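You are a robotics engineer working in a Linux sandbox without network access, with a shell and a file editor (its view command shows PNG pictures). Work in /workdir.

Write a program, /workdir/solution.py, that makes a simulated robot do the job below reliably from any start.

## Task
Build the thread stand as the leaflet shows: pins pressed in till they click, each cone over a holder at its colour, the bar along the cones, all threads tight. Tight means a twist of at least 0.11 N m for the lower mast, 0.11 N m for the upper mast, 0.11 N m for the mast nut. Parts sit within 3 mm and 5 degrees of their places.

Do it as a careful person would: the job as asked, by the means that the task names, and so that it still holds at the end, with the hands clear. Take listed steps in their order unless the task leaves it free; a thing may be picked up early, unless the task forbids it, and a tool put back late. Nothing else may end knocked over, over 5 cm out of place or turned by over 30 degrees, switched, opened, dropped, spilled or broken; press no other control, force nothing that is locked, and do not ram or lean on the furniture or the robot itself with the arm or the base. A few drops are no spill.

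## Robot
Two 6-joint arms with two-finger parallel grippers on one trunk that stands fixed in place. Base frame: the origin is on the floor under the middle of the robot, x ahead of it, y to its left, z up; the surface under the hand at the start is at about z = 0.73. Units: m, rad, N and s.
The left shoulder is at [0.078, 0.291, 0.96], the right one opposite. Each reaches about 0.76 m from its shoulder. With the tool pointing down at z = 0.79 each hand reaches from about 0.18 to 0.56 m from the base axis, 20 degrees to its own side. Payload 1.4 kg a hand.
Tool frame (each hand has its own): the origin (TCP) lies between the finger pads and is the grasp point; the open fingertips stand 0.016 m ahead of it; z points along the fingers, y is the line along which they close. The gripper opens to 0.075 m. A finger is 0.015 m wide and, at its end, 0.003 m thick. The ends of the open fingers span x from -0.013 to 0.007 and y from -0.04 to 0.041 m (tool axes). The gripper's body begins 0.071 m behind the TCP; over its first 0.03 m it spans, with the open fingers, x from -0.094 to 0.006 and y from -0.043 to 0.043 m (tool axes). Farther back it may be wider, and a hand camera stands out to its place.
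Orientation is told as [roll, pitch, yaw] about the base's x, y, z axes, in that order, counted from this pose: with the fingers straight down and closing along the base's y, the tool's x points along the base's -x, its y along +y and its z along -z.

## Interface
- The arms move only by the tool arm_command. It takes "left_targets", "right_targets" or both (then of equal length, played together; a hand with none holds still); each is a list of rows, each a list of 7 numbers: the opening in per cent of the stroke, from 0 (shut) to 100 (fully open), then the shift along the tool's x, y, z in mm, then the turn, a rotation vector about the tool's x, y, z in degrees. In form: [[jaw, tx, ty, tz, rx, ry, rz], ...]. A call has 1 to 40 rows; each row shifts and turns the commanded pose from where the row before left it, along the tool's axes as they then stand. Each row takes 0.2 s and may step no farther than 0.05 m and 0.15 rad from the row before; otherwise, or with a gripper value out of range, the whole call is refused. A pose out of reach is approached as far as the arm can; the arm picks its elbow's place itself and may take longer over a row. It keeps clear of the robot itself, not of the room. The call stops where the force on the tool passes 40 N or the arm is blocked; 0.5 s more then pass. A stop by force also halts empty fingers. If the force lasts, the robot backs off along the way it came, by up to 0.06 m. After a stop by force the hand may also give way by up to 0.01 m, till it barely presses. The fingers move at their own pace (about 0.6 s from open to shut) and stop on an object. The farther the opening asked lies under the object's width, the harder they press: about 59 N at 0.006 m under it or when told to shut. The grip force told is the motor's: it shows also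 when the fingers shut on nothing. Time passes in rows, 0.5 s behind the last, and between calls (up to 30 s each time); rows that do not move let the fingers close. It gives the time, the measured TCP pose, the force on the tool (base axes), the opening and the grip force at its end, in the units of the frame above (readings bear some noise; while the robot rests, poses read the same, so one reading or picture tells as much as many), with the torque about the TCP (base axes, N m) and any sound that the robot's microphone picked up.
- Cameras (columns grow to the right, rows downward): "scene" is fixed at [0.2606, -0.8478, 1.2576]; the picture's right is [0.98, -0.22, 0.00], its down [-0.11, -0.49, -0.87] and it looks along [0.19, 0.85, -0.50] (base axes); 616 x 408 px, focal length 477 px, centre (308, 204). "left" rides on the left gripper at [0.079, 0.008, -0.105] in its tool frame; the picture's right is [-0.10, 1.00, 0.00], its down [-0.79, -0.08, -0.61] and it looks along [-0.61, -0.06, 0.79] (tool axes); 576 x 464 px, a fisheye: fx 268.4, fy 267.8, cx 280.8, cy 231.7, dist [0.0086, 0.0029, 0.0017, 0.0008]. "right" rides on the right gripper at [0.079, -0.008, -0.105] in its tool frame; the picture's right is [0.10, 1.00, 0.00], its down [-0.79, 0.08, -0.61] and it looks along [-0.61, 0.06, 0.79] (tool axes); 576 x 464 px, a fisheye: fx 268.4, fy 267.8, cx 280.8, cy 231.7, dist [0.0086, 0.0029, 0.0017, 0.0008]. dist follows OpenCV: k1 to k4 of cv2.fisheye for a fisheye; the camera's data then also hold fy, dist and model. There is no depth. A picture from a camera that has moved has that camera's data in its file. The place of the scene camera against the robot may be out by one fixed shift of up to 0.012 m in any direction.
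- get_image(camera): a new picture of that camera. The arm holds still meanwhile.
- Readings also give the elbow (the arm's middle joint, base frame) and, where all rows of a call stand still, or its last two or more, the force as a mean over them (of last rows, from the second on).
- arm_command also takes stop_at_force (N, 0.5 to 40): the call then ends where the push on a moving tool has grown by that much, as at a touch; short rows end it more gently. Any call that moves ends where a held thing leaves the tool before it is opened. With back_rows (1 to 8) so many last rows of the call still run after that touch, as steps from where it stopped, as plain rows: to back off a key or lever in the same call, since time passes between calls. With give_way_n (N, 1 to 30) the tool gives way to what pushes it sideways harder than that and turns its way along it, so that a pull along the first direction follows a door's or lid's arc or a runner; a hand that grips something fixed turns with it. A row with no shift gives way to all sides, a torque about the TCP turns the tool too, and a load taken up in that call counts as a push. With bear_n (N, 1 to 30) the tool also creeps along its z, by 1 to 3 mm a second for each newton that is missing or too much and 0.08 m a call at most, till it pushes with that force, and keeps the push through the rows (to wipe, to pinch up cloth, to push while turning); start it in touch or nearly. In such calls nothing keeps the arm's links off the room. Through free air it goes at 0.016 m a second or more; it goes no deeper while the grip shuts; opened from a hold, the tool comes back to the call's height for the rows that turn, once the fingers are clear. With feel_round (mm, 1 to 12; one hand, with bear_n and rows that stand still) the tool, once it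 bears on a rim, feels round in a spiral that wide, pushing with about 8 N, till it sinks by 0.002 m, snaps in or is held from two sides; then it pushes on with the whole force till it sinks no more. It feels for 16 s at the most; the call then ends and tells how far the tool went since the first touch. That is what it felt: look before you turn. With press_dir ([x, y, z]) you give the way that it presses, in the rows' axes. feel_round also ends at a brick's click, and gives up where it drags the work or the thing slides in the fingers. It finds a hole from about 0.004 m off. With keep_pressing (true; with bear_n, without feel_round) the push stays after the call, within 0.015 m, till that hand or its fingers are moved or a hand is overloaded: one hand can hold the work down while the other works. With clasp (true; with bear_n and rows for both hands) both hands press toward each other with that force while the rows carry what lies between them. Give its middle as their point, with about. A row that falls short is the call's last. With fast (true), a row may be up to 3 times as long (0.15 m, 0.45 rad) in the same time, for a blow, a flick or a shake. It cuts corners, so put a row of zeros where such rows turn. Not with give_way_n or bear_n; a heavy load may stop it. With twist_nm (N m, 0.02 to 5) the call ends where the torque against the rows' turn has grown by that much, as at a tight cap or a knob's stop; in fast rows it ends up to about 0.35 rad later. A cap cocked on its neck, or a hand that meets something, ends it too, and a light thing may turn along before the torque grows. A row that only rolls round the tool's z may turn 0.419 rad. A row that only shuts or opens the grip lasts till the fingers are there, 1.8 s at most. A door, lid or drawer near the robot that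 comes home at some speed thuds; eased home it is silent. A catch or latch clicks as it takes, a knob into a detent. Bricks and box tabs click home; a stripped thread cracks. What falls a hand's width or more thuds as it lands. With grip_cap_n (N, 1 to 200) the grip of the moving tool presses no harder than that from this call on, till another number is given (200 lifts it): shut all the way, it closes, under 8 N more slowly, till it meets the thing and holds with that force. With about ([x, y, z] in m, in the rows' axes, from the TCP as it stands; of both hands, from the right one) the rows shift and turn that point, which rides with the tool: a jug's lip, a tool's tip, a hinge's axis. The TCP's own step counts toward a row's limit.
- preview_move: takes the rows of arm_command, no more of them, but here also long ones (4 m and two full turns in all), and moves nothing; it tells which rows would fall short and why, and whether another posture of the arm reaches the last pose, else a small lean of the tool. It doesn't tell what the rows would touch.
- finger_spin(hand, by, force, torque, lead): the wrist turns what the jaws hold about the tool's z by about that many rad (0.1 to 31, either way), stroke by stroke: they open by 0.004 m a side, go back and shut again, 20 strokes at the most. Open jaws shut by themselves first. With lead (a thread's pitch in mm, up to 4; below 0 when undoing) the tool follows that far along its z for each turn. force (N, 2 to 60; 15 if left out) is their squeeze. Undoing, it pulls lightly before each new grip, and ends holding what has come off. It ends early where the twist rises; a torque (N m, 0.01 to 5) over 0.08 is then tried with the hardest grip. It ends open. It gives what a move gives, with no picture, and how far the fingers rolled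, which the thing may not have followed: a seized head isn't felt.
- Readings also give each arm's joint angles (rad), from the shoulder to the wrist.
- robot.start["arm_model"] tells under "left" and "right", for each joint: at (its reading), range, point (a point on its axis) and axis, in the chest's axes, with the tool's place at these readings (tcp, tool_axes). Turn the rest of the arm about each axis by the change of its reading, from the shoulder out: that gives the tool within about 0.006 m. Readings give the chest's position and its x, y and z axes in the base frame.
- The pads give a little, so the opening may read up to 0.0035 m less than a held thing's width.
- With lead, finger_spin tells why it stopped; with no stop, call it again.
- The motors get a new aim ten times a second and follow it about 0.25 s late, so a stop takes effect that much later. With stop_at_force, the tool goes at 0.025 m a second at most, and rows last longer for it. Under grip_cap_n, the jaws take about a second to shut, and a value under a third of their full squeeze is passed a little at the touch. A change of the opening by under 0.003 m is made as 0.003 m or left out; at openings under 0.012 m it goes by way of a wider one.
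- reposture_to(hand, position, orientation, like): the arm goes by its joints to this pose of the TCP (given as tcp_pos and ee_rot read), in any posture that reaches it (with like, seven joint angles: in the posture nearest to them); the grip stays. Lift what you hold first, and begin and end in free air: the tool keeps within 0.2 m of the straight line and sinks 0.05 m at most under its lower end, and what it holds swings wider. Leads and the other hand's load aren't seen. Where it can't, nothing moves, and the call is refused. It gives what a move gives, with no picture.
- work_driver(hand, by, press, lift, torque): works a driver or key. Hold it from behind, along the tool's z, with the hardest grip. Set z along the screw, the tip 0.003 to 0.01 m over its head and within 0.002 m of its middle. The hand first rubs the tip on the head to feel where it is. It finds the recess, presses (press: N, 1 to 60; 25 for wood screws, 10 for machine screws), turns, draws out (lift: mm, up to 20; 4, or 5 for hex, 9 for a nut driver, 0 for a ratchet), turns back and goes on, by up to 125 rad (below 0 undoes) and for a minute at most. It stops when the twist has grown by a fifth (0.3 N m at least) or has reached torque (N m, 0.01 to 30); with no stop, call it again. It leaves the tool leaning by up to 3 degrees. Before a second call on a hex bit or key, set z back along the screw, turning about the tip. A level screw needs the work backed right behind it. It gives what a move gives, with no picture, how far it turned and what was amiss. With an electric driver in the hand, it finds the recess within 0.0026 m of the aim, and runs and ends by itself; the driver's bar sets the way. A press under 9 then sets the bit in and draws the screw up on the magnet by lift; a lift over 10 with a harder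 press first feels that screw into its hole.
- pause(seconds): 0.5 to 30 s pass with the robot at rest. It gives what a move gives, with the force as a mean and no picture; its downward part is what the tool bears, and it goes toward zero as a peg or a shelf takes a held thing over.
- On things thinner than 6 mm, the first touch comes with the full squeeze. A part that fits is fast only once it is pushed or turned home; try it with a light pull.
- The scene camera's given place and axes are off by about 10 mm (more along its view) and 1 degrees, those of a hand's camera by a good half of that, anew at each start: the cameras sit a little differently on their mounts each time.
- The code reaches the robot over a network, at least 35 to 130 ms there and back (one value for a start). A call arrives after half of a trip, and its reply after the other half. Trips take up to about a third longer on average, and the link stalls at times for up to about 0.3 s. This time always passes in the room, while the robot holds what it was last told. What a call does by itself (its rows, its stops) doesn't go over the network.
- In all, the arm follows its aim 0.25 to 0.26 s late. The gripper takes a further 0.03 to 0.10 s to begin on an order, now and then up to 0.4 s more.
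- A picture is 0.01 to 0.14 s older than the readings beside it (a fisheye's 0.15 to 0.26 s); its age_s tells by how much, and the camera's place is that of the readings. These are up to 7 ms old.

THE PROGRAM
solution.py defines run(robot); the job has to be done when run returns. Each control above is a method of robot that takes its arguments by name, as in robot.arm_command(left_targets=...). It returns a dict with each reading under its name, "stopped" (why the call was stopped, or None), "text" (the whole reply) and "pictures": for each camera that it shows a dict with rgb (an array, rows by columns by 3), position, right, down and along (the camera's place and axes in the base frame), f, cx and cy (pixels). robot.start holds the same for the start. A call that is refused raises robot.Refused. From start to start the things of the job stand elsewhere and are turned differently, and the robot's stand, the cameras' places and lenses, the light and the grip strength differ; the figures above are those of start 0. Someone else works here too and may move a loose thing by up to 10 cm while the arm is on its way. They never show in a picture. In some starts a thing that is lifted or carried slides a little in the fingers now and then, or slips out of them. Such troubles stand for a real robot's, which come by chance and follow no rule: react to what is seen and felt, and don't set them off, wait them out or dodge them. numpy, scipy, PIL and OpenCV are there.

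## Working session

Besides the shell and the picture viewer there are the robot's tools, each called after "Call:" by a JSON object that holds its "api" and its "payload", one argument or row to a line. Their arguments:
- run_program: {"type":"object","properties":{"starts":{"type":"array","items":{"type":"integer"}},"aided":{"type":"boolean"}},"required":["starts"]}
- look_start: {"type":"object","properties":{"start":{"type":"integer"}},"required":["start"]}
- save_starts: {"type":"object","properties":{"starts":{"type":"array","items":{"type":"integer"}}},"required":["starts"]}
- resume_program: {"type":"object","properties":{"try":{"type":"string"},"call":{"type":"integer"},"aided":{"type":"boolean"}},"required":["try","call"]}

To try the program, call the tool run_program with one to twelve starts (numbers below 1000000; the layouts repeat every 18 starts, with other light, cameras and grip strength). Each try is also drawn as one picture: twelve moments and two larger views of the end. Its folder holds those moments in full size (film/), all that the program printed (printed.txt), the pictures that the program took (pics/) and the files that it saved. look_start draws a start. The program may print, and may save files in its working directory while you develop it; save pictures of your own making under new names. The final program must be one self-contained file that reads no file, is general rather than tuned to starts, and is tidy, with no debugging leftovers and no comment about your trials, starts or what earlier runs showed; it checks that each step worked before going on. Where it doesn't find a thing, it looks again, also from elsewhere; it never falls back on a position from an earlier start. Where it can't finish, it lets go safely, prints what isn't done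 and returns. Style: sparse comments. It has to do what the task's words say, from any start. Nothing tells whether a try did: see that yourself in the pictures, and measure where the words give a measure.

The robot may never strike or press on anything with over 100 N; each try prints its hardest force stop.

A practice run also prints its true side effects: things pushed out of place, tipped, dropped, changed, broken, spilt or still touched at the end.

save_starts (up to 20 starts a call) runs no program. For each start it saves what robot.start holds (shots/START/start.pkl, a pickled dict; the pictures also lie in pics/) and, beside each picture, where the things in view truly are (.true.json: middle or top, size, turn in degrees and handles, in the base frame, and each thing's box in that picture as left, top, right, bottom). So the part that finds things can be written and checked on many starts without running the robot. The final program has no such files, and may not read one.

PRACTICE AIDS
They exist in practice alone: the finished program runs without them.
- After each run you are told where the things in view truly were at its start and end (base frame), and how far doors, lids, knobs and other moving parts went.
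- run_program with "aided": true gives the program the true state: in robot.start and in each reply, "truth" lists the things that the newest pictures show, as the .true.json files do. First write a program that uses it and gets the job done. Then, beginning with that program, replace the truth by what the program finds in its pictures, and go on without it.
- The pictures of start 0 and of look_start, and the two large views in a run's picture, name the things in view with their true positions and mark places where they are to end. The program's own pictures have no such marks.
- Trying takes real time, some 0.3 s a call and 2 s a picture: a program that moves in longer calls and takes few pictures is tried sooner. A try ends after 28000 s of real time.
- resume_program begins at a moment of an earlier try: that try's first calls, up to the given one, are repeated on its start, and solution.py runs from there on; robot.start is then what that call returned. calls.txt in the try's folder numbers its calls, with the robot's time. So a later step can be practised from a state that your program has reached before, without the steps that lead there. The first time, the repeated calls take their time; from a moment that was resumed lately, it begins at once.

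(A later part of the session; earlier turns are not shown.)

```bash
cd /workdir && cat src/60_job.py src/80_build.py
```

```text
# ---------------------------------------------------------------- moving and looking

# Where a hand goes for an overview: x, y to its own side, z, heading to its own side, tilt.
SURVEY = ((0.27, 0.12, 1.01, -0.1, 0.05), (0.4, 0.12, 1.05, -0.1, 0.55), (0.39, 0.33, 1.05, 0.05, 0.5),
          (0.28, 0.33, 1.02, 0.25, 0.05))
# Where it rests: x, z, tilt.
RESTS = ((0.33, 1.03, 0.4), (0.35, 1.15, 0.7), (0.35, 1.3, 1.1))
UNSEEN = Thing("unseen parts", Block(0.7, 1.3, 0, 0.15), flat(0.52, 0))


class Worker:
    def __init__(self, robot):
        self.robot = robot
        self.arms = self.left, self.right = Arm(robot, "left"), Arm(robot, "right")
        self.base = Thing("cone stand base", Base(), flat(0.6, 0, math.pi / 2))
        self.things, self.sightings, self.ground, self.pending, self.unsure = [], [], None, None, True
        self.attempt, self.site, self.emptied, self.dropped, self.earlier = 0, None, set(), set(), []
        X, r = self.left.balls(self.left.q)
        self.bounds = Bounds(max(0.47, (X[0, :, 1] + r).max() + 0.01), -0.6, 0.55)

    def other(self, arm):
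        return self.right if arm is self.left else self.left

    def room(self, arm, but=(), alone=False, **hand):
        things = [t for t in self.things if t not in but] + [UNSEEN] * self.unsure
        return Room(arm, None if alone else self.other(arm), things, self.bounds, **hand)

    def go(self, arm, q):
        if arm.adrift:
            arm.realign()
        route = None if q is None else self.room(arm).route(q)
        if route is None:
            raise Trouble(f"the {arm.name} hand has no free way")
        if not arm.follow(route, 0.025 if arm.held else 0.04):
            raise Trouble(f"the {arm.name} arm was stopped on its way")

    def rest(self, arm, spare=None):
        """Parks an arm; higher up if the other one needs room for the posture spare."""
        side = np.sign(arm.kin.foot[1])
        for x, z, tilt in RESTS:
            q = arm.solve(tool_pose((x, 0.35 * side, z + 0.02 * bool(arm.held)), 0.15 * side, tilt))
            if spare is None or apart(arm.balls(q), self.other(arm).balls(spare)).min() > 0.09:
                break
        if np.abs(q - arm.q).max() > 0.1:
            self.go(arm, q)

    def visit(self, arm, T):
        """Takes a hand to the pose T, with the other one out of its way."""
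        q = arm.solve(T)
        self.rest(self.other(arm), q)
        self.go(arm, q)

    def look(self, arm):
        view = View(self.robot.get_image(camera=arm.name)["pictures"][arm.name])
        view.arm, view.q, view.way = arm, arm.q, arm.way
        view.hands = [(a, a.q, a.way, a.width, a.held, a.grip) for a in self.arms]
        for a in self.arms:
            if a.held:
                a.held.T = a.T @ a.grip
        self.cover(view)
        return view

    def cover(self, view):
        """Poses a view by the newest calibration, and notes what hides what in it."""
        view.T, view.covers = view.arm.cal.tool(view.q, view.way) @ view.arm.cal.mount, []
        places = {thing: thing.T for thing in self.things}
        for arm, q, way, width, held, grip in view.hands:
            view.cover("hand", arm.cal.tool(q, way), finger_slices(width))
            if held:
                places[held] = arm.cal.tool(q, way) @ grip
        for thing, T in places.items():
            view.cover(thing, T, thing.shape.slices)

    def survey(self, offset=0.0):
        """Pictures of the whole work area from high up."""
        views = []
        for arm in self.arms:
            if arm.held:
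                continue
            self.rest(self.other(arm))
            side, arm.jaw = np.sign(arm.kin.foot[1]), STROKE
            for x, y, z, heading, tilt in SURVEY:
                for lift in (0, 0.06):
                    p = (x + offset / 2 - lift, (y - offset) * side, z + lift)
                    q = arm.solve(tool_pose(p, (heading + 3 * offset) * side, tilt + lift))
                    if q is not None and self.room(arm).clearance(q)[0] > 0.03:
                        self.go(arm, q)
                        views.append(self.look(arm))
                        break
        return views

    def vantage(self, arm, thing, liking, nearest=0.2):
        """A posture with a free, slanting view of a thing; liking rates the bearing of the line of sight."""
        rng, room, other = np.random.default_rng(2), self.room(arm), self.other(arm)
        X = tf(thing.T, np.outer([0.05, 0.3, 0.55], thing.shape.height * UP))
        solids = Solids([t for t in self.things if t is not thing and (t.seat is None or norm((t.p - thing.p)[:2]) > 0.01)])
        hand, radii = other.balls(other.q, load=False)
        options = []
        for _ in range(400):
            way, slope = arm.bearing(thing.p) + rng.uniform(-1.2, 1.2), rng.uniform(0.55, 1.1)
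            distance, above, aside = rng.uniform(nearest, nearest + 0.12), rng.uniform(0.3, 0.6), rng.uniform(-0.5, 0.5)
            merit = liking(way) + 0.6 * slope - 2.5 * distance - 0.2 * abs(aside) - 0.2 * abs(way - arm.bearing(thing.p))
            eye = X[1] - distance * rotv([0, 0, way]) @ (math.sin(slope), 0, -math.cos(slope))
            T = tool_pose((0, 0, 0), way + aside, slope - 0.66 + above)
            options.append((merit, eye, shift(*(eye - tf(T, arm.cal.mount[:3, 3]))) @ T))
        for _, eye, T in sorted(options, key=lambda option: -option[0]):
            q = arm.solve(T, 0.1)
            rays = np.linspace(X, np.tile(eye, (3, 1)), 25)[3:].reshape(-1, 3)
            if q is not None and room.clearance(q)[0] > 0.03 and solids.distance(rays).min() > 0.003 \
                    and (norm(rays[:, None] - hand[0], axis=-1) - radii).min() > 0 and room.route(q):
                return q
        return None

    def refit(self, thing, view, slack=0.003, turn=0.02, doubt=1.0):
        """Fits a resting thing near where it is held to be; the base is fitted with what is fast in it."""
        things = [thing] + [t for t in self.things if thing is self.base and t.seat is not None and t.shape in FAST]
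        cov = thing.doubt(slack, 0.0002, 0.001, turn)
        return Fit([view], things, thing.T, cov + camera_doubt(view, thing.T, 0.001 * doubt, 0.004 * doubt))

    def move_base(self, T):
        self.base.T = flat(*T[:2, 3], yaw_of(T))
        for thing in self.things:
            if thing.seat is not None:
                thing.T = self.base.T @ thing.seat

    def spot_base(self, view):
        """The base's fits, either way round, in a view whose pose is only roughly known."""
        for _, T in itertools.islice(standing([view], bare_table([view]), self.base.shape, "plate"), 1):
            for yaw in (0, math.pi):
                guess = flat(*T[:2, 3], yaw_of(T) % math.pi + yaw)
                for scale in (1, 0.7, 0.4):
                    ray = np.r_[unit(tf(inv(guess), view.T[:3, 3])), 0, 0, 0]
                    cov = spread(0.012, 0.004, 0.002, 0.04, 0.035, 0.03) + np.outer(ray, ray) * 0.03 ** 2
                    fit = Fit([view], [self.base], guess, cov * scale ** 2)
                    guess = fit.T
                yield fit
        view.forget()

    def find_base(self):
        """Finds the base in an overview and takes a first measure of the arms' errors from it."""
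        for offset in (0, 0.07, -0.05):
            self.things = []
            found = [(view, fits) for view in self.survey(offset) for fits in [list(self.spot_base(view))] if fits]
            way = int(np.argmax([sum(fits[k].score ** 4 * fits[k].count for _, fits in found) for k in (0, 1)]))
            dev_note(self, "base", " ".join("%s%.2f/%.2f" % (v.arm.name[0], f[way].score, f[1 - way].score) for v, f in found))  #dev
            found = [(view, fits[way]) for view, fits in found if fits[way].score > 0.6 and fits[way].count > 150]
            if {view.arm for view, _ in found} == set(self.arms):
                break
        else:
            raise Trouble("the base isn't in sight")
        for view, fit in found:
            self.base.T = fit.T
        self.base.shape.order = label_order([(view, fit.T) for view, fit in found])
        self.things, self.sightings = [self.base], [Sighting(view, fit, 0) for view, fit in found]
        self.move_base(calibrate(self.arms, self.sightings)[0])
        far = tf(self.base.T, corners(-0.195, 0.195, -0.055, 0.055, 0))[:, 0].max() + 0.04
        self.bounds = self.bounds._replace(far=max(far, self.bounds.far))

    def calibration_looks(self, arm, count):
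        """Postures with the base in view that tell most about the arm's errors."""
        rng, room, found = np.random.default_rng(len(self.sightings)), self.room(arm), []
        for _ in range(500):
            aim = tf(self.base.T, (rng.uniform(-0.1, 0.1), rng.uniform(-0.04, 0.04), PLATE))
            T = tool_pose(aim, arm.bearing(aim) + rng.uniform(-1.4, 1.4), rng.uniform(0, 0.8))
            T = T @ twist([0, 0, 0, rng.uniform(-0.25, 0.25), 0, 0])
            ray = T[:3, :3] @ (-0.4, 0, 0.92)
            T[:3, 3] = aim - ray * (rng.uniform(0.87, 1.0) - aim[2]) / max(-ray[2], 0.45)
            q = arm.solve(T, 0.1) if ray[2] < -0.45 else None
            if q is not None and room.clearance(q)[0] > 0.04:
                camera, J = arm.cal.camera(q, 0)
                found.append((q, np.diag([1000] * 3 + [300] * 3) @ adjoint(inv(camera)) @ J))
        H, chosen = np.diag(Calibration.SIGMA ** -2), []
        for _ in range(min(count, len(found))):
            cov = np.linalg.inv(H)
            q, J = found.pop(int(np.argmax([np.linalg.det(np.eye(6) + J @ cov @ J.T) for _, J in found])))
            H += J.T @ J
            chosen.append(q)
        while chosen:
            yield chosen.pop(int(np.argmin(np.abs(np.array(chosen) - arm.q) @ REACH)))

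    def calibrate(self, count, doubt):
        """Looks at the base from many sides to learn the arms' errors."""
        group, fresh = len(self.sightings), []
        for arm in self.arms:
            self.rest(self.other(arm))
            arm.jaw, views = STROKE, []
            for q in self.calibration_looks(arm, count):
                self.go(arm, q)
                views.append(self.look(arm))
                fit = self.refit(self.base, views[-1], 0.004, doubt=doubt)
                views[-1].forget()
                if fit.score > 0.5 and fit.count > 100:
                    fresh.append(Sighting(views[-1], fit, group))
            if sum(s.view.arm is arm for s in fresh) < 0.6 * count:
                raise Trouble("the base isn't where it was")
            if arm.cal.tips is None:
                arm.cal.tips = fingertips(views)
        place = calibrate(self.arms, self.sightings + fresh)[group]
        dev_note(self, "misfits", np.array([s.misfit for s in self.sightings + fresh]))  #dev
        if np.percentile([s.misfit for s in fresh], 75) > 8:
            raise Trouble("the base has moved meanwhile")
        self.sightings += fresh
        self.move_base(place)
        self.base.shape.order = label_order([(s.view, s.view.T @ s.seen) for s in self.sightings])

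    def count(self, name):
        return sum(t.name == name for t in self.things)

    def admit(self, views, kind, T, slack, slot=None):
        """Adds a thing to those known if its edges show near the pose T; fainter ones do where it is expected."""
        if self.count(kind.name) >= kind.count:
            return
        thing = Thing(kind.name, kind.shape, T)
        thing.slot, expected = slot, kind.paint == "wood" or slot and slot not in self.emptied
        score, found, _ = confirm(views, thing, slack)
        thing.T = rested(found, T)
        core = tf(thing.T, thing.shape.core)
        if kind.paint == "steel":
            painted = evidence(views, core, "dark", None)[0].mean() < 0.4
        else:
            painted = evidence(views, core, kind.paint)[0].mean() > 0.2
        free = all(Solids([t]).distance(core).min() > 0 for t in self.things
                    if t.shape in HOLDS and (t.seat is None or t.shape is thing.shape))
        if slot: dev_note(self, "slot", kind.name, slot, slot in self.emptied, score)  #dev
        if score > (0.3 if expected else 0.48) and painted and free:
            self.things.append(thing)
            dev_found(self, thing, score)  #dev
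            for view in views:
                self.cover(view)

    def list_things(self, views):
        """Finds the racks and the parts that are neither in the stand nor in a hand."""
        racks = [t for t in self.things if t.shape in (PIN_RACK, MAST_RACK)]
        self.things = [t for t in self.things if t is self.base or t.seat is not None or t in (self.left.held, self.right.held)]
        for view in views:
            self.cover(view)
        bare = bare_table(views)
        self.locate_base(views, bare)
        if self.pending and not (self.left.held or self.right.held):
            name, seat = self.pending
            for rise in (0, 0.003, 0.006, 0.009) if KINDS[name].shape in (PIN, *THREADED) else (0,):
                self.admit(views, KINDS[name], self.base.T @ shift(seat.x, AXIS_Y, seat.z + rise), 0.0015)
        for kind in KINDS.values():
            if kind.shape in SLOTS:
                rack, places, foot = SLOTS[kind.shape]
                for T, x in itertools.product([t.T for t in self.things if t.name == rack], places):
                    self.admit(views, kind, T @ shift(x, 0, foot), 0.003, (rack, x))
            elif self.count(kind.name) < kind.count and (kind.count > 1 or kind.name not in self.dropped):
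                allowed = Solids(self.things).distance(cells_at(0.005)) > 0.005
                for _, T in itertools.islice(standing(views, bare, kind.shape, kind.paint, allowed), kind.count + 4):
                    self.admit(views, kind, T, 0.007)
            self.things += [t for t in racks if t.name == kind.name and not self.count(t.name)]

    def locate_base(self, views, bare):
        score, T, _ = confirm(views, self.base, 0.004)
        if score < 0.45:
            fast = [t for t in self.things if t.seat is not None]
            for view in views:
                view.covers = [c for c in view.covers if c[1] is not self.base and c[1] not in fast]
            for _, T in itertools.islice(standing(views, bare, self.base.shape, "plate"), 1):
                self.move_base(flat(*T[:2, 3], yaw_of(self.base.T) + wrap(yaw_of(T) - yaw_of(self.base.T), math.pi)))
            for view in views:
                self.cover(view)
            score, T, _ = confirm(views, self.base, 0.01)
        dev_note(self, "base found", score, untwist(inv(self.base.T) @ T) * MM)  #dev
        if score < 0.35:
            raise Trouble("the base isn't in sight")
        self.move_base(T)
        for view in views:
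            self.cover(view)

    def missing(self):
        return [kind.name for kind in KINDS.values() if self.count(kind.name) < kind.count]

    def could_be(self, thing):
        """Whether nothing else is in a part's place."""
        return Solids(self.things).distance(tf(thing.T, thing.shape.inner)).min() > -0.002
< truncated lines 280-368 >
...                raise Trouble(f"the {thing.name} has been moved")


# ---------------------------------------------------------------- the job

class Mating:
    """A held part at its mate. Heights count from origin, which lies on the mate's axis under the base."""

    def __init__(self, arm, origin, heading):
        self.arm, self.origin, self.heading, self.spot = arm, origin, heading, np.zeros(3)

    @property
    def foot(self):
        return self.arm.grip[:3, 3]

    @property
    def place(self):
        return tf(self.arm.T, self.foot) - self.origin

    def at(self, z):
        return hand_pose(self.arm.grip, self.origin + self.spot + z * UP, self.heading)

    def press(self, z, force):
        self.arm.bear(self.at(z), self.foot, -force * UP)


class Builder(Hauler):
    turned = 0.0

    def frame_in(self, view):
        """The base's pose as the hand that took this view sees it, if enough of it shows."""
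        fit = self.refit(self.base, view, 0.002, 0.01)
        return fit.T if fit.score > 0.3 else self.base.T

    def mating(self, arm, frame, seat, heading):
        if arm.held.shape is BAR:
            heading += wrap(yaw_of(frame) - heading, math.pi)
        return Mating(arm, tf(frame, (seat.x, AXIS_Y, seat.entry)) - seat.entry * UP, heading)

    def sight_seat(self, arm, seat, heading, doubtful):
        """Looks at the held part and at the stand."""
        view = self.look(arm)
        self.regard_held(arm, view, doubtful)
        self.cover(view)
        return self.mating(arm, self.sight(self.base, view), seat, heading)

    def offer(self, arm, seat):
        """Brings the held part onto its mate, trying the likeliest spots in turn till it sinks."""
        thing, over = arm.held, hover(arm.held.shape, seat)
        goal, force = seated(self.base.T, seat), 6.5 if arm.held.shape is PIN else 4.3
        heading = self.placing(arm, thing, arm.grip, goal, over)[1]
        if heading is None:
            self.set_aside(thing, self.handy(), seat=seat)
            raise Trouble(f"the {thing.name} has to be taken anew")
        axes = rotv([0, 0, heading])[:, :2]
        peek = axes[:, 1] * 0.035 * (thing.shape is BAR) * (1 if arm is self.right else -1)
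        self.visit(arm, hand_pose(arm.grip, goal[:3, 3] + over * UP + peek, heading))

        grid = np.mgrid[-0.007:0.0071:0.0005, -0.005:0.0051:0.0005].reshape(2, -1).T
        chance = np.exp(-0.5 * ((grid / (0.002, 0.0012)) ** 2).sum(1))
        catch = 1 / (1 + (norm(grid[:, None] - grid, axis=-1) / seat.play) ** 6)
        aim, drift, sunk = np.zeros(2), np.array([-0.0005, 0]), seat.entry - 0.003
        mating, tried = None, 0
        for attempt in range(14):
            if mating is None:
                mating = self.sight_seat(arm, seat, heading, attempt + self.attempt > 0)
                mating.spot = axes @ (aim - drift)
                arm.slide(mating.at(seat.entry + 0.009), learn=attempt == 0)
            mating.spot = axes @ (aim - drift)
            arm.slide(mating.at(seat.entry + 0.0035))
            arm.settle(mating.at(seat.entry + 0.0025), min(0.4 * seat.play, 0.002), mating.foot, tries=4)
            arm.slide(mating.at(seat.entry - max(seat.play, 0.002)), 0.002, learn=False)
            for push in (0.6 * force, force):
                if sunk < mating.place[2] < seat.entry + 0.005:
                    mating.press(sunk, push)
            there, mating.spot = mating.place @ axes, mating.place * LEVEL
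            dev_note(self, "peck", attempt, aim * 1000, there * 1000, (mating.place[2] - seat.entry) * 1000, arm.force[2])  #dev
            if mating.place[2] < sunk and norm(there) < seat.play + 0.008:
                return mating
            if mating.place[2] < seat.entry + 0.003 and norm(there - aim) < 0.006:
                chance *= 1 - 0.85 * catch[norm(grid - there, axis=1).argmin()]
                drift += 0.3 * (there - aim)
                aim, tried = grid[(catch @ chance).argmax()], tried + 1
                if tried % 4:
                    arm.slide(mating.at(seat.entry + 0.005), learn=False)
                    continue
            arm.slide(mating.at(max(mating.place[2], seat.entry) + 0.014), learn=False)
            mating = None
        raise Trouble(f"the {thing.name} doesn't find its place")

    def bring(self, name, seat):
        """Gets a part of this name into a hand and onto its mate."""
        goal, rise = seated(self.base.T, seat), hover(KINDS[name].shape, seat)
        for arm in self.arms:
            if arm.held and arm.held.name == name:
                return self.offer(self.take_up(arm.held) if arm.held.fallen else arm, seat)
        self.empty_hands()
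        parts = self.loose(name)
        if not parts:
            raise Trouble(f"the {name} isn't in sight")
        begun, fallen = [t for t in parts if self.on_mate(t)], [t for t in parts if t.fallen]
        if fallen and not begun:
            self.turned = 0.0
            return self.offer(self.take_up(fallen[0]), seat)
        plan = self.plan(begun or parts, goal, rise)
        dev_note(self, "plan", plan.merit, plan.arm and (plan.arm.name, plan.thing.name, tilt_of(plan.grip), yaw_of(plan.T)))  #dev
        if plan.merit < 0.3 and not begun and parts[0].shape not in FAST:
            part = max(parts, key=lambda t: self.plan([t]).merit)
            self.set_aside(part, (part.p + self.handy()) / 2, seat=seat)
            plan = self.plan([part], goal, rise)
        if plan.arm is None and parts[0].shape in FAST and not begun:
            parts[0].fallen = True
            return self.bring(name, seat)
        if plan.arm is None:
            raise Trouble(f"the {name} can't be taken to its place")
        if not begun:
            self.turned = 0.0
            self.pick(plan)
            return self.offer(plan.arm, seat)
        view = self.grasp(plan)
        if plan.thing.shape not in (CONE, BAR):
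            return Mating(plan.arm, plan.thing.p * LEVEL + TABLE * UP, yaw_of(plan.T))
        plan.arm.slide(raised(plan.arm.T, 0.005), 0.004, learn=False)
        return self.mating(plan.arm, self.frame_in(view), seat, yaw_of(plan.T))

    def press_in(self, mating):
        for force in (9, 12, 14, 16, 18, 21, 24):
            mating.press(mating.place[2] - 0.002, force)
            dev_note(self, "press", force, mating.place * 1000, mating.arm.force)  #dev
            if "snap" in mating.arm.text or "click" in mating.arm.text:
                return
        raise Trouble("a pin doesn't click in")

    def screw_on(self, mating, seat):
        """Turns the held part clockwise, stroke by stroke, till it is tight. Ends with the fingers open round it."""
        arm, thing = mating.arm, mating.arm.held
        thread, gape = THREADED[thing.shape], HOLDS[thing.shape].across + 0.018
        mating.press(seat.z + thread, 4)
        dev_note(self, "on thread", (mating.place[2] - seat.z) * 1000)  #dev
        p, grip, before = mating.origin + mating.place, arm.grip @ shift(0, 0, -0.002 * (thing.shape is NUT)), self.turned
        first, last = self.swing(self.room_at(arm, thing, p, alone=False, width=gape), grip, p)
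        middle, stops = (first + last) / 2, 0

        def heading():
            return middle + wrap(yaw_of(arm.T @ grip) - middle)

        def arc(end, sink):
            begin = heading()
            return arm.postures([hand_pose(grip, p - sink * UP, h)
                                 for h in np.linspace(begin, end, int(abs(end - begin) / 0.12) + 2)[1:]])

        while stops < 2:
            if self.turned - before > thread / PITCH + 2.5:
                raise Trouble(f"the {thing.name} doesn't get tight")
            begin, sink = heading(), min(self.turned * PITCH, 0.004) - min(before * PITCH, 0.004)
            ran = arm.follow(arc(last, sink + 0.002 * (thing.shape is NUT and self.turned == before)), 0.03,
                             push=(grip[:3, 3], -1.0 * UP), twist_nm=TWIST)
            stroke = begin - heading()
            self.turned += max(stroke, 0) / (2 * math.pi)
            stops = 0 if ran or "torque grew" not in arm.text else stops + 1 if stroke < 0.35 else 1
            if not ran or self.turned - before < 0.6: dev_note(self, "stroke %.2f %.2f" % (stroke, self.turned), ran, arm.moment, arm.force, (tf(arm.T @ grip, (0, 0, 0)) - p) * 1000)  #dev
            arm.set_jaw(gape)
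            back = [first, max(middle + 0.25, min(heading(), first)), middle][stops]
            arm.follow(arc(back, sink), 0.04)
            if stops < 2:
                arm.settle(hand_pose(grip, p - sink * UP, back), 0.003 if thing.shape is NUT else 0.004, tries=4, upright=1)
                arm.set_jaw(0)
        if self.turned < thread / PITCH - 1.2:
            raise Trouble(f"the {thing.name} jams on its thread")

    def let_down(self, mating, seat):
        """Lowers a part to its seat; a cone has play there, and is let go just over it with its axis on the pin's."""
        arm, cone = mating.arm, mating.arm.held.shape is CONE
        if cone:
            mating.spot = np.zeros(3)
        arm.slide(mating.at(seat.z + 0.004), 0.006, learn=cone)
        if cone:
            arm.settle(mating.at(seat.z + 0.002), 0.0006, mating.foot)
        for force, slack in ((2, 0.0035 if cone else -1), (4, 0.0035 if cone else 0.002)):
            if mating.place[2] > seat.z + slack:
                mating.press(seat.z - 0.001, force)
        dev_note(self, "down", (mating.place - seat.z * UP) * 1000, arm.force)  #dev

    def examine(self, thing, view, seat):
        """How well a part shows at its seat, and how far it is off: along the table and turned."""
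        T = self.frame_in(view) @ seat
        cov = level_spread(T, 0.002, 0.0003, 0.003, 0.05)
        fit = Fit([view], [thing], T, cov + camera_doubt(view, T, 0.0003, 0.001))
        off = untwist(inv(T) @ fit.T)
        dev_fit(self, "left %s" % (off * MM), thing, view, fit)  #dev
        return fit.score, off

    def mount(self, name, seat):
        """One step of the leaflet."""
        shape, place = KINDS[name].shape, seated(np.eye(4), seat)
        if any(t.name == name and t.seat is not None and np.allclose(t.seat, place) for t in self.things):
            return
        self.pending = name, seat
        for tries_left in (2, 1, 0):
            mating = self.bring(name, seat)
            arm, thing = mating.arm, mating.arm.held
            if shape in FAST and inv(arm.grip)[2, 3] > HOLDS[shape].height + 0.012:
                mating.press(seat.z + 0.004, 4)
                self.release(arm)
                thing.T = flat(*mating.origin[:2], 0, thing.p[2])
                mating = self.bring(name, seat)
                arm = mating.arm
            if shape is PIN:
                self.press_in(mating)
            elif shape in THREADED:
                self.screw_on(mating, seat)
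            else:
                self.let_down(mating, seat)
            self.release(arm)
            thing.T = self.base.T @ place
            self.base.shape.filled |= {k for k, x in enumerate(STATIONS) if x == seat.x}
            score, off = self.examine(thing, self.look(arm), place)
            if score < 0.25 or shape is HOLDER and norm(off[:2]) > 0.004:
                raise Trouble(f"the {name} isn't seen in its place")
            if not tries_left or not (shape is CONE and norm(off[:2]) > 0.0018 or shape is BAR and abs(off[5]) > 2 * DEG):
                break
            thing.T = thing.T @ flat(off[0], off[1], off[5], 0)
        thing.seat, self.pending = place, None
        self.move_base(self.base.T)

    def steps(self):
        """The leaflet's steps in their order; in each row the places farthest from the parts come first."""
        leftward = sorted(range(4), key=lambda k: tf(self.base.T, (STATIONS[k], 0, 0))[1])
        return [*(("spool pin", SEATS[PIN][k]) for k in leftward),
                ("lower mast", SEATS[LOWER][0]), ("upper mast", SEATS[UPPER][0]),
                *(("cone holder", SEATS[HOLDER][k]) for k in leftward),
                *((f"{self.base.shape.order[k]} thread cone", SEATS[CONE][k]) for k in leftward[::-1]),
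                ("thread guide bar", SEATS[BAR][0]), ("mast nut", SEATS[NUT][0])]

    def stand_back(self):
        """Gets the hands out of whatever they were doing; a part that isn't on its mate stays in its hand."""
        for arm in self.arms:
            if arm.held:
                arm.held.T = arm.T @ arm.grip
            if arm.held and (arm.jaw or self.on_mate(arm.held)):
                self.release(arm)
            elif self.room(arm).clearance(arm.q)[0] < 0.02:
                if not arm.held and arm.jaw < 0.02:
                    arm.set_jaw(min(arm.width + 0.02, STROKE))
                self.back_off(arm, 0.05)

    def persist(self, action, *arguments):
        """Does a step; after any trouble it stands back, looks at everything anew and tries again."""
        for self.attempt in range(6):
            try:
                if self.attempt:
                    self.stand_back()
                    if self.ground is not None:
                        self.take_stock()
                        self.tidy()
                return action(*arguments)
            except Trouble as trouble:
                print(f"Trouble: {trouble}.")
                if isinstance(trouble, Slip):
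                    self.dropped.add(trouble.part.name)
                    self.things.remove(trouble.part)
                dev_trouble(self)  #dev
        raise Trouble("trying again didn't help")

    def get_bearings(self):
        self.find_base()
        self.calibrate(6, 3)
        self.take_stock()

    def finish(self):
        self.stand_back()
        self.empty_hands()
        for arm in self.arms:
            self.rest(arm)

    def build(self):
        """Gives the parts that could not be fitted."""
        todo = None
        try:
            self.persist(self.get_bearings)
            dev_mark(self, "bearings")  #dev
            with contextlib.suppress(Trouble):
                self.persist(self.draw_in)
            dev_mark(self, "drawn")  #dev
            self.persist(self.calibrate, 5, 1.5)
            self.persist(self.take_stock)
            with contextlib.suppress(Trouble):
                self.persist(self.look_ahead)
            todo = self.steps()
            while todo:
                dev_mark(self, "s%d" % (16 - len(todo)), todo[0][0])  #dev
                self.persist(self.mount, *todo[0])
                todo.pop(0)
        except Trouble as trouble:
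            print(f"Giving up: {trouble}.")
        try:
            self.finish()
        except Trouble as trouble:
            print(f"The hands are not at rest: {trouble}.")
        return ["all parts"] if todo is None else [name for name, _ in todo]


def run(robot):
    robot = Proxy(robot)  #dev
    left = Builder(robot).build()
    print("Not fitted: " + ", ".join(left) + "." if left else "The thread stand is built.")
```

```bash
cd /workdir && sed -n 276,368p src/60_job.py && cat src/70_handle.py
```

```text
    def could_be(self, thing):
        """Whether nothing else is in a part's place."""
        return Solids(self.things).distance(tf(thing.T, thing.shape.inner)).min() > -0.002

    def guesses(self, views, kind):
        """What may be a missing part, however it came to rest, best first; what showed earlier on counts against it."""
        seen = volume(views, kind.paint, self.base) - np.maximum(volume(self.earlier, kind.paint, self.base), 0)
        top, found = relief(self.things), []
        known = np.float32(np.maximum(bare_table(views), top > 0) * (CELLS[..., 0] < self.bounds.far + 0.03))
        for shape in [kind.shape] + [EDGEWISE] * (kind.shape is BAR):
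            for vote, T in resting(seen, top, known, shape):
                thing = Thing(kind.name, shape, T)
                thing.under = [self.base] * int(lookup(top, tf(T, shape.inner)[:, :2]).max() > 0)
                score, thing.T, _ = confirm(views, thing, 0.007)
                if self.could_be(thing) and (shape in (BAR, EDGEWISE) or thing.middle[2] < TABLE + 0.05 + shape.size):
                    found.append((score + 0.5 * vote - max(confirm(self.earlier, thing, 0.001)[0] - 0.35, 0), thing))
        found.sort(key=lambda guess: -guess[0])
        for value, thing in found[:6]: dev_note(self, "guess", thing.name, value, thing.middle * 1000, lean_of(thing.T) / DEG)  #dev
        return [thing for value, thing in found if value > 0.35]

    def look_closely(self, thing):
        views, known = [], self.things
        self.things = known + [thing]
        try:
            for aside in (-0.8, 0.8):
                for arm in sorted((a for a in self.arms if not a.held), key=lambda a: a.span(thing.p)):
                    self.rest(self.other(arm))
                    arm.jaw, wish = STROKE, arm.bearing(thing.p) + aside
                    q = self.vantage(arm, thing, lambda way: 0.5 * math.cos(way - wish), 0.15)
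                    if q is not None:
                        self.go(arm, q)
                        views.append(self.look(arm))
                        break
        finally:
            self.things = known
        for view in views:
            self.cover(view)
        return views

    def search(self, views, kind, guesses):
        """Looks from near by whether a missing part is where it is guessed to be, and how it lies."""
        for _ in range(5):
            guesses = [t for t in guesses if t.name == kind.name and self.could_be(t)]
            if not guesses or self.count(kind.name) >= kind.count:
                return
            first = guesses[0]
            rivals = [t for t in guesses if norm(t.middle - first.middle) < 0.012 + 0.3 * first.shape.size]
            guesses, close = [t for t in guesses if t not in rivals], self.look_closely(first) or views
            lying = kind.shape in THREADED and abs(first.T[2, 2]) < 0.7
            rivals = rivals[:5] + [first.reversed(way) for way in (-0.008, 0.008) if lying]
            fits = [(*confirm(close, thing, 0.005), thing) for thing in rivals]
            for score, T, merit, thing in fits: dev_note(self, "close", thing.name, score, merit, tf(T, thing.shape.middle) * 1000, T[:3, 2])  #dev
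            score, T, _, thing = max(fits, key=lambda fit: fit[2])
            for view in close: dev_fit(self, "close", thing, view, Fit([view], [thing], T, camera_doubt(view, T, 0.001, 0.002), False))  #dev
            thing.T = T if thing.fallen else flat(*T[:2, 3], yaw_of(T), T[2, 3])
            if score > 0.47 and self.could_be(thing):
                self.things.append(thing)
                for view in views:
                    self.cover(view)

    def take_stock(self):
        """Looks where everything is, and again from elsewhere while something is missing."""
        views, former = [], [t for t in self.things if t.shape in HOLDS and t.seat is None]
        for offset in (0, 0.07, -0.05):
            views = views[-8:] + self.survey(offset)
            self.list_things(views)
            dev_note(self, "missing", self.missing())  #dev
            if not self.missing():
                self.earlier = views[-8:]
            for kind in [KINDS[name] for name in sorted(self.missing(), key=lambda name: name not in self.dropped)]:
                self.search(views, kind, former)
                if offset and kind.shape in HOLDS and kind.name in self.missing():
                    self.search(views, kind, self.guesses(views, kind))
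            former = [t for t in self.things if t.shape in HOLDS and t.seat is None]
            if not self.missing():
                break
        if self.ground is None:
            X = np.vstack([tf(t.T, t.shape.balls[:, :3]) for t in self.things])
            self.ground = cv2.convexHull(np.float32(X[:, :2]))
            self.bounds = Bounds(max(self.bounds.left, X[:, 1].max() + 0.07), min(X[:, 1].min() - 0.08, -0.6),
                                 max(self.bounds.far, X[:, 0].max() + 0.03))
        self.unsure = False

    def check_things(self, view):
        """Makes sure that the view shows no bare table where a thing should be."""
        for thing in self.things:
            paint = KINDS[thing.name].paint if thing.name in KINDS else None
            if paint not in (None, "steel") and thing.shape is not LOWER and thing.seat is None \
                    and thing not in (self.left.held, self.right.held) and norm(thing.p - view.T[:3, 3]) < 0.45:
                seen, told = evidence([view], tf(thing.T, thing.shape.core), paint, but=[thing, *thing.under])
                if told.sum() >= 2 and seen.sum() / told.sum() < -0.25:
                    raise Trouble(f"the {thing.name} has been moved")
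# ---------------------------------------------------------------- picking and placing

Plan = namedtuple("Plan", "merit arm thing grip T gape", defaults=[None] * 5)
NO_PLAN = Plan(-np.inf)
TILTS = (0.35, 0.5, 0.62, 0.74, 0.86, 0.98)
LOW_TILTS = (0.17, 0, -0.15, -0.3, -0.45)


def nominal_grip(shape, tilt, height=None):
    hold = HOLDS[shape]
    return inv(tool_pose((-hold.back, 0, height or hold.height), 0, tilt))


def tilt_of(grip):
    return math.atan2(grip[2, 0], -grip[2, 2])


def hand_pose(grip, p, heading):
    """The hand's pose that stands a part at p."""
    return flat(p[0], p[1], heading, p[2]) @ inv(grip)


def setting(thing, grip):
    """How a part is let go to stand: one that had fallen may lean so far that it still comes down on its foot."""
    shape = thing.shape
    if shape is EDGEWISE:
        return pose(rotv([0.9, 0, 0]), (0, 0.008, 0.009))
    if not thing.fallen or shape in (BAR, *FAST):
        return np.eye(4)
    limit, tilt = 0.6 * math.atan2(shape.outline[0, 0], shape.middle[2]), tilt_of(grip)
    return stance(shape, np.clip(tilt - np.clip(tilt, -0.2, 0.75), -limit, limit))


def clear_height(shape):
    """How far the hand has to rise for its fingers to be over a part."""
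    return shape.height - HOLDS[shape].height + 0.032


def hover(shape, seat):
    """How far over its seat a part is brought; a long one may have slid down in the fingers on the way."""
    return seat.entry - seat.z + (0.015 if shape in (BAR, NUT, HOLDER) else 0.027)


def seated(base, seat):
    return base @ shift(seat.x, AXIS_Y, seat.z)


class Handler(Worker):
    def loose(self, name):
        return [t for t in self.things if t.name == name and t.seat is None]

    def stud(self, T=None):
        return tf(self.base.T if T is None else T, (0, AXIS_Y, BOSS))

    def handy(self):
        return self.stud() - (0.15, 0, 0)

    def on_mate(self, thing):
        """Whether this is the part that is being fitted, and it sits on its mate."""
        if not self.pending or thing.name != self.pending[0] or lean_of(thing.T) > 0.3:
            return False
        seat, (x, y, z) = self.pending[1], tf(inv(self.base.T), thing.p)
        return math.hypot(x - seat.x, y - AXIS_Y) < 0.006 + seat.play and seat.z - 0.005 < z < seat.entry - 0.003

    @contextlib.contextmanager
    def supposing(self, things):
        """For planning as if these were the things on the table and both hands were empty."""
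        known, held = self.things, (self.left.held, self.right.held)
        self.things, self.left.held, self.right.held = things, None, None
        try:
            yield
        finally:
            self.things, (self.left.held, self.right.held) = known, held

    def headings(self, arm, shape, T):
        if isinstance(shape, Tinted):
            return [yaw_of(T), yaw_of(T) + math.pi]
        return arm.bearing(T[:3, 3]) + np.arange(-90, 91, 15) * DEG

    def reach(self, room, T, rise):
        """The merit of the hand's pose T and of the way down to it."""
        arm = room.arm
        ends = [arm.solve(raised(T, dz), 0.07) for dz in (rise, 0.008, 0)]
        if any(q is None for q in ends):
            return -np.inf
        gaps = room.clearance([*np.linspace(ends[0], ends[1], int(rise / 0.02) + 2), ends[2]])
        if min(gaps[:-1].min() - 0.004, gaps[-1]) <= (-0.005 if arm.held else 0):
            return -np.inf
        return 1 - max(1 - gaps[:-1].min() / 0.014, 0) - max(0.9 - ends[0][2], 0)

    def approach(self, room, grip, p, headings, rise):
        """The merit of the best heading for the hand at a part that stands at p and over it, and that heading."""
        best, bearing = (-np.inf, None), room.arm.bearing(p)
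        for heading in sorted(headings, key=lambda h: abs(wrap(h - bearing))):
            cost = 0.15 * abs(wrap(heading - bearing))
            if 1 - cost < best[0]:
                break
            merit = self.reach(room, hand_pose(grip, p, heading), rise) - cost
            if merit > best[0]:
                best = (merit, heading)
        return best

    def swing(self, room, grip, p):
        """The headings, clockwise, through which the hand can turn a part that stands at p."""
        arm, ends = room.arm, []
        for way in (1, -1):
            turn = -0.1
            while turn < 1.15:
                q = arm.solve(hand_pose(grip, p, arm.bearing(p) + way * (turn + 0.1)), 0.1)
                if q is None or room.clearance(q)[0] < 0.008:
                    break
                turn += 0.1
            ends.append(arm.bearing(p) + way * turn)
        return ends

    def room_at(self, arm, thing, p, **hand):
        """The room for a hand with a part at p, without the part and what it is fitted onto."""
        mates = [t for t in self.things if t.seat is not None and t.shape is not CONE and norm((t.p - p)[:2]) < 0.01]
        room = self.room(arm, [thing, *mates], **{"alone": True, "width": HOLDS[thing.shape].gape, "load": False, **hand})
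        return room.plus([Thing(t.name, BAR, raised(t.T, -0.01)) for t in mates if t.shape is BAR and t is not thing])

    def placing(self, arm, thing, grip, goal, rise):
        """The merit of setting a part down at the pose goal, and the heading for it."""
        p, headings = goal[:3, 3], self.headings(arm, thing.shape, goal)
        room = self.room_at(arm, thing, p)
        if p[2] < TABLE + 0.003:
            return self.approach(room, grip @ inv(setting(thing, grip)), p, headings, rise)
        merit, heading = self.approach(room, grip, p, headings, rise)
        if heading is not None and thing.shape in THREADED:
            first, last = self.swing(room, grip, p)
            merit = merit - max(1.8 - (first - last), 0) if first - last > 0.6 else -np.inf
        return merit, heading

    def plan(self, things, goal=None, rise=0.03):
        """The best way to take one of these parts to the pose goal (with None: just to take it)."""
        best = NO_PLAN
        for arm, tilt in itertools.product(self.arms, TILTS + LOW_TILTS):
            shape, merit = things[0].shape, 1 - 0.5 * tilt if tilt in TILTS else 0.45 + 0.3 * tilt
            grip = nominal_grip(shape, tilt)
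            near = [t for t in things if arm.span(t.p) < 0.74]
            if arm.held or not near or merit + 1 < best.merit:
                continue
            if goal is not None:
                merit += self.placing(arm, things[0], grip, goal, rise)[0] - 1
            for thing in near:
                if merit + 1 > best.merit:
                    value, heading = self.approach(self.room_at(arm, thing, thing.p), grip, thing.p,
                                                   self.headings(arm, shape, thing.T), clear_height(shape))
                    if merit + value > best.merit:
                        best = Plan(merit + value, arm, thing, grip, flat(*thing.p[:2], heading, thing.p[2]), HOLDS[shape].gape)
        return best

    def sight(self, thing, view):
        """Where a resting thing is, as the hand that took this view sees it."""
        fit = self.refit(thing, view)
        if fit.score < 0.5:
            wide = self.refit(thing, view, 0.009, 0.05)
            fit = wide if wide.score > fit.score + 0.1 else fit
        dev_fit(self, "sight", thing, view, fit)  #dev
        if fit.score < 0.3:
            raise Trouble(f"the {thing.name} isn't where it was")
        return fit.T

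    def close_on(self, arm, thing, grip, short):
        """Brings the open fingers round a part, stopping first a little short of it, and shuts them."""
        T, gape = thing.T @ inv(grip), arm.jaw
        arm.slide(T @ short)
        if arm.settle(T, 0.0013, tries=8, upright=0.8) > 0.005:
            raise Trouble(f"the {arm.name} hand doesn't get to the {thing.name}")
        arm.set_jaw(0)
        dev_note(self, "gripped", arm.width * 1000, arm.squeeze, untwist(inv(T) @ arm.T) * MM)  #dev
        if not -0.0065 < arm.width - HOLDS[thing.shape].across < (0.012 if thing.fallen or thing.shape in (CONE, HOLDER) else 0.003):
            arm.set_jaw(gape)
            raise Trouble(f"the fingers missed the {thing.name}")
        found = inv(arm.T) @ thing.T
        pitch = untwist(found @ inv(grip))[4]
        arm.held, arm.grip = thing, pose(rotv([0, pitch, 0]) @ grip[:3, :3], found[:3, 3] * (1, 0, 1))

    def grasp(self, plan):
        _, arm, thing, grip, T, gape = plan
        arm.jaw = gape
        self.visit(arm, raised(T @ inv(grip), clear_height(thing.shape)))
        view = self.look(arm)
        self.check_things(view)
        T = self.sight(thing, view) @ inv(thing.T) @ T
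        thing.T = T if thing.fallen else flat(*T[:2, 3], yaw_of(T), T[2, 3])
        self.close_on(arm, thing, grip, shift(*0.004 * (grip @ inv(T))[:3, 2]))
        return view

    def pick(self, plan):
        self.grasp(plan)
        self.emptied.add(plan.thing.slot)
        plan.arm.slide(raised(plan.arm.T, 0.035 if plan.thing.shape is PIN else 0.028), learn=False)

    def fit_held(self, arm, view, grip, slide=0.0008, turn=0.012):
        """Fits the held part near a grip; the other hand's view comes with a doubt of its own, which is left out again."""
        A, T = adjoint(inv(grip)), arm.T @ grip
        cov = A @ spread(0.001, 0.0005, 0.001, 0.004, turn, 0.004) @ A.T + spread(0, 0, slide, 0, 0, 0)
        total = cov + camera_doubt(view, T, 0.0015, 0.004) * (view.arm is not arm)
        fit = Fit([view], [arm.held], T, total)
        fit.grip = grip @ twist(cov @ np.linalg.solve(total, untwist(inv(T) @ fit.T)))
        return fit

    def side_view(self, arm):
        """The other hand's picture of the held part, taken along the line on which the fingers close."""
        other, across = self.other(arm), yaw_of(arm.T @ pose(DOWN)) + math.pi / 2
        q = None if other.held else self.vantage(other, arm.held, lambda way: abs(math.cos(way - across)))
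        if q is None:
            return None
        self.go(other, q)
        view = self.look(other)
        self.rest(other, arm.q)
        return view

    def regard_held(self, arm, view, doubtful=False):
        """Measures how the part sits in the fingers; if it may have slid or turned, the other hand looks as well."""
        thing, grip = arm.held, arm.grip
        best = self.fit_held(arm, view, grip)
        slid = max((self.fit_held(arm, view, grip @ shift(0, 0, -way), 0.003) for way in (0.007, 0.014, 0.021, 0.028)),
                   key=lambda fit: fit.merit)
        dev_fit(self, "held %.1f %.1f" % (slid.merit - best.merit, (inv(grip) @ slid.grip)[2, 3] * 1000), thing, view, best)  #dev
        if slid.merit > best.merit + 2 + 0.03 * best.count:
            best, doubtful = slid, True
        side = self.side_view(arm) if doubtful or best.score < 0.35 else None
        if side:
            pairs = []
            for way, pitch in itertools.product((-0.006, 0, 0.008, 0.016, 0.024), (-0.36, -0.24, -0.12, 0, 0.12, 0.24, 0.36)):
                far = self.fit_held(arm, side, twist([0, 0, 0, 0, pitch, 0]) @ grip @ shift(0, 0, -way), 0.003, 0.05)
                pairs.append((far.merit - abs(way) / 0.012 - abs(pitch) / 0.15, far))
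            pairs = [(merit + near.merit, far, near) for merit, far in sorted(pairs, key=lambda pair: -pair[0])[:6]
                     for near in [self.fit_held(arm, view, far.grip, 0.002, 0.008)]]
            _, far, near = max(pairs, key=lambda pair: pair[0])
            dev_fit(self, "side", thing, side, far)  #dev
            dev_fit(self, "again", thing, view, near)  #dev
            if far.score > 0.4 and far.share > 0.4 and near.score > 0.35:
                best = near
        if best.score > 0.25:
            arm.grip = best.grip
            thing.T = arm.T @ arm.grip

    def release(self, arm):
        thing = arm.held
        thing.T = arm.T @ arm.grip
        arm.held = None
        arm.set_jaw(HOLDS[thing.shape].gape)
        self.back_off(arm, clear_height(thing.shape))

    def back_off(self, arm, rise):
        start, ahead = arm.T, unit(arm.T[:3, 2] * LEVEL)
        for way in (UP, UP - 0.4 * ahead, UP - ahead, -start[:3, 2]):
            path = [arm.solve(shift(*(share * rise * way)) @ start, 0.05) for share in (0.25, 0.5, 0.75, 1)]
            if path[-1] is not None:
                return arm.follow([q for q in path if q is not None], 0.012)
        return arm.follow([arm.q + arm.kin.sign * (0, -2 * rise, 0, 0, 0, 0)], 0.012)

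    def put_down(self, arm, goal):
        """Stands the held part on the table."""
        thing = arm.held
        heading = self.placing(arm, thing, arm.grip, goal, 0.03)[1]
        if heading is None:
            raise Trouble(f"the {thing.name} can't be put down there")
        goal = flat(*goal[:2, 3], heading) @ setting(thing, arm.grip)
        self.visit(arm, raised(goal, 0.03) @ inv(arm.grip))
        self.regard_held(arm, self.look(arm))
        arm.slide(raised(goal, 0.003) @ inv(arm.grip))
        arm.slide(raised(goal, -0.002) @ inv(arm.grip), 0.003, push=(tf(arm.grip, thing.shape.middle), -1.5 * UP))
        self.release(arm)
        thing.T = flat(*thing.p[:2], heading)
        thing.shape, thing.fallen, thing.under = KINDS[thing.name].shape, False, []
        thing.T = rested(self.sight(thing, self.look(arm)), thing.T)
        self.dropped.discard(thing.name)

    def on_table(self, X, margin=0.0):
        """Whether points lie within the ground on which things were found."""
        return np.array([cv2.pointPolygonTest(self.ground, (float(x), float(y)), True) >= margin
                         for x, y in np.reshape(X, (-1, 3))[:, :2]]).reshape(np.shape(X)[:-1])

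    def free_spots(self, thing, wish, keep_free=()):
        """Poses on the table with room for a part, the nearest to wish first."""
        solids = Solids([t for t in self.things if t is not thing] + list(keep_free) + CHEST)
        grid = np.mgrid[0.2:0.7:0.025, -0.5:0.5:0.025].reshape(2, -1).T
        grid = np.c_[grid, np.full(len(grid), TABLE)]
        grid = grid[self.on_table(grid) & (solids.distance(grid + 0.008 * UP) > 0.03)]
        balls, given = thing.shape.balls[thing.shape.balls[:, 2] < 0.02], []
        for p in grid[np.argsort(norm((grid - wish)[:, :2], axis=1))]:
            for yaw in np.arange(12) * 15 * DEG if isinstance(thing.shape, Tinted) else [0]:
                T = flat(*p[:2], yaw)
                X, ends = tf(T, balls[:, :3]), tf(T, np.outer((-1, 1), (thing.shape.radius, 0, 0)))
                if all(norm(ends - other, axis=1).max() >= 0.04 for other in given) \
                        and (solids.distance(X) - balls[:, 3]).min() > 0.025 and self.on_table(X[::5], -0.02).all():
                    given.append(ends)
                    yield T

    def prospect(self, thing, spot, seat=None):
        """The merit of taking a part from the pose spot to its seat, with the stand as it will be by then."""
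        part, site = Thing(thing.name, KINDS[thing.name].shape, spot), self.base.T if self.site is None else self.site
        earlier = list(SEATS)[:list(SEATS).index(part.shape)]
        things = [t for t in self.things if t not in (self.base, thing) and t.shape not in earlier]
        things += [Thing("part", shape, seated(site, s), np.eye(4)) for shape in earlier for s in SEATS[shape]]
        with self.supposing(things + [Thing("base", self.base.shape, site)]):
            if seat or part.shape in (BAR, NUT):
                seat = seat or SEATS[part.shape][0]
                return self.plan([part], seated(site, seat), hover(part.shape, seat)).merit
            return self.plan([part]).merit - 0.2

    def set_aside(self, thing, wish, keep_free=(), seat=None):
        """Moves a part to a free spot near wish from which it can later be taken to its seat."""
        holder = [arm for arm in self.arms if arm.held is thing]
        if not holder and self.plan([thing]).arm is None:
            raise Trouble(f"the {thing.name} is out of reach")
        best = (-np.inf, None, None)
        for judged, spot in enumerate(self.free_spots(thing, wish, keep_free), 1):
            if holder:
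                there = Plan(self.placing(holder[0], thing, holder[0].grip, spot, 0.03)[0], holder[0], thing)
            else:
                there = self.plan([thing], spot)
            if there.merit + 0.6 > best[0]:
                best = max(best, (min(self.prospect(thing, spot, seat), there.merit + 0.6), there, spot), key=lambda b: b[0])
            if best[0] > 1.3 - 0.03 * judged or judged > 80:
                break
        merit, there, spot = best
        dev_note(self, "aside", thing.name, merit, judged, spot is not None and (spot[:3, 3], yaw_of(spot), there.arm.name))  #dev
        if spot is None:
            raise Trouble(f"there is no free spot for the {thing.name}")
        if not holder:
            self.pick(there)
        self.put_down(there.arm, spot)
```

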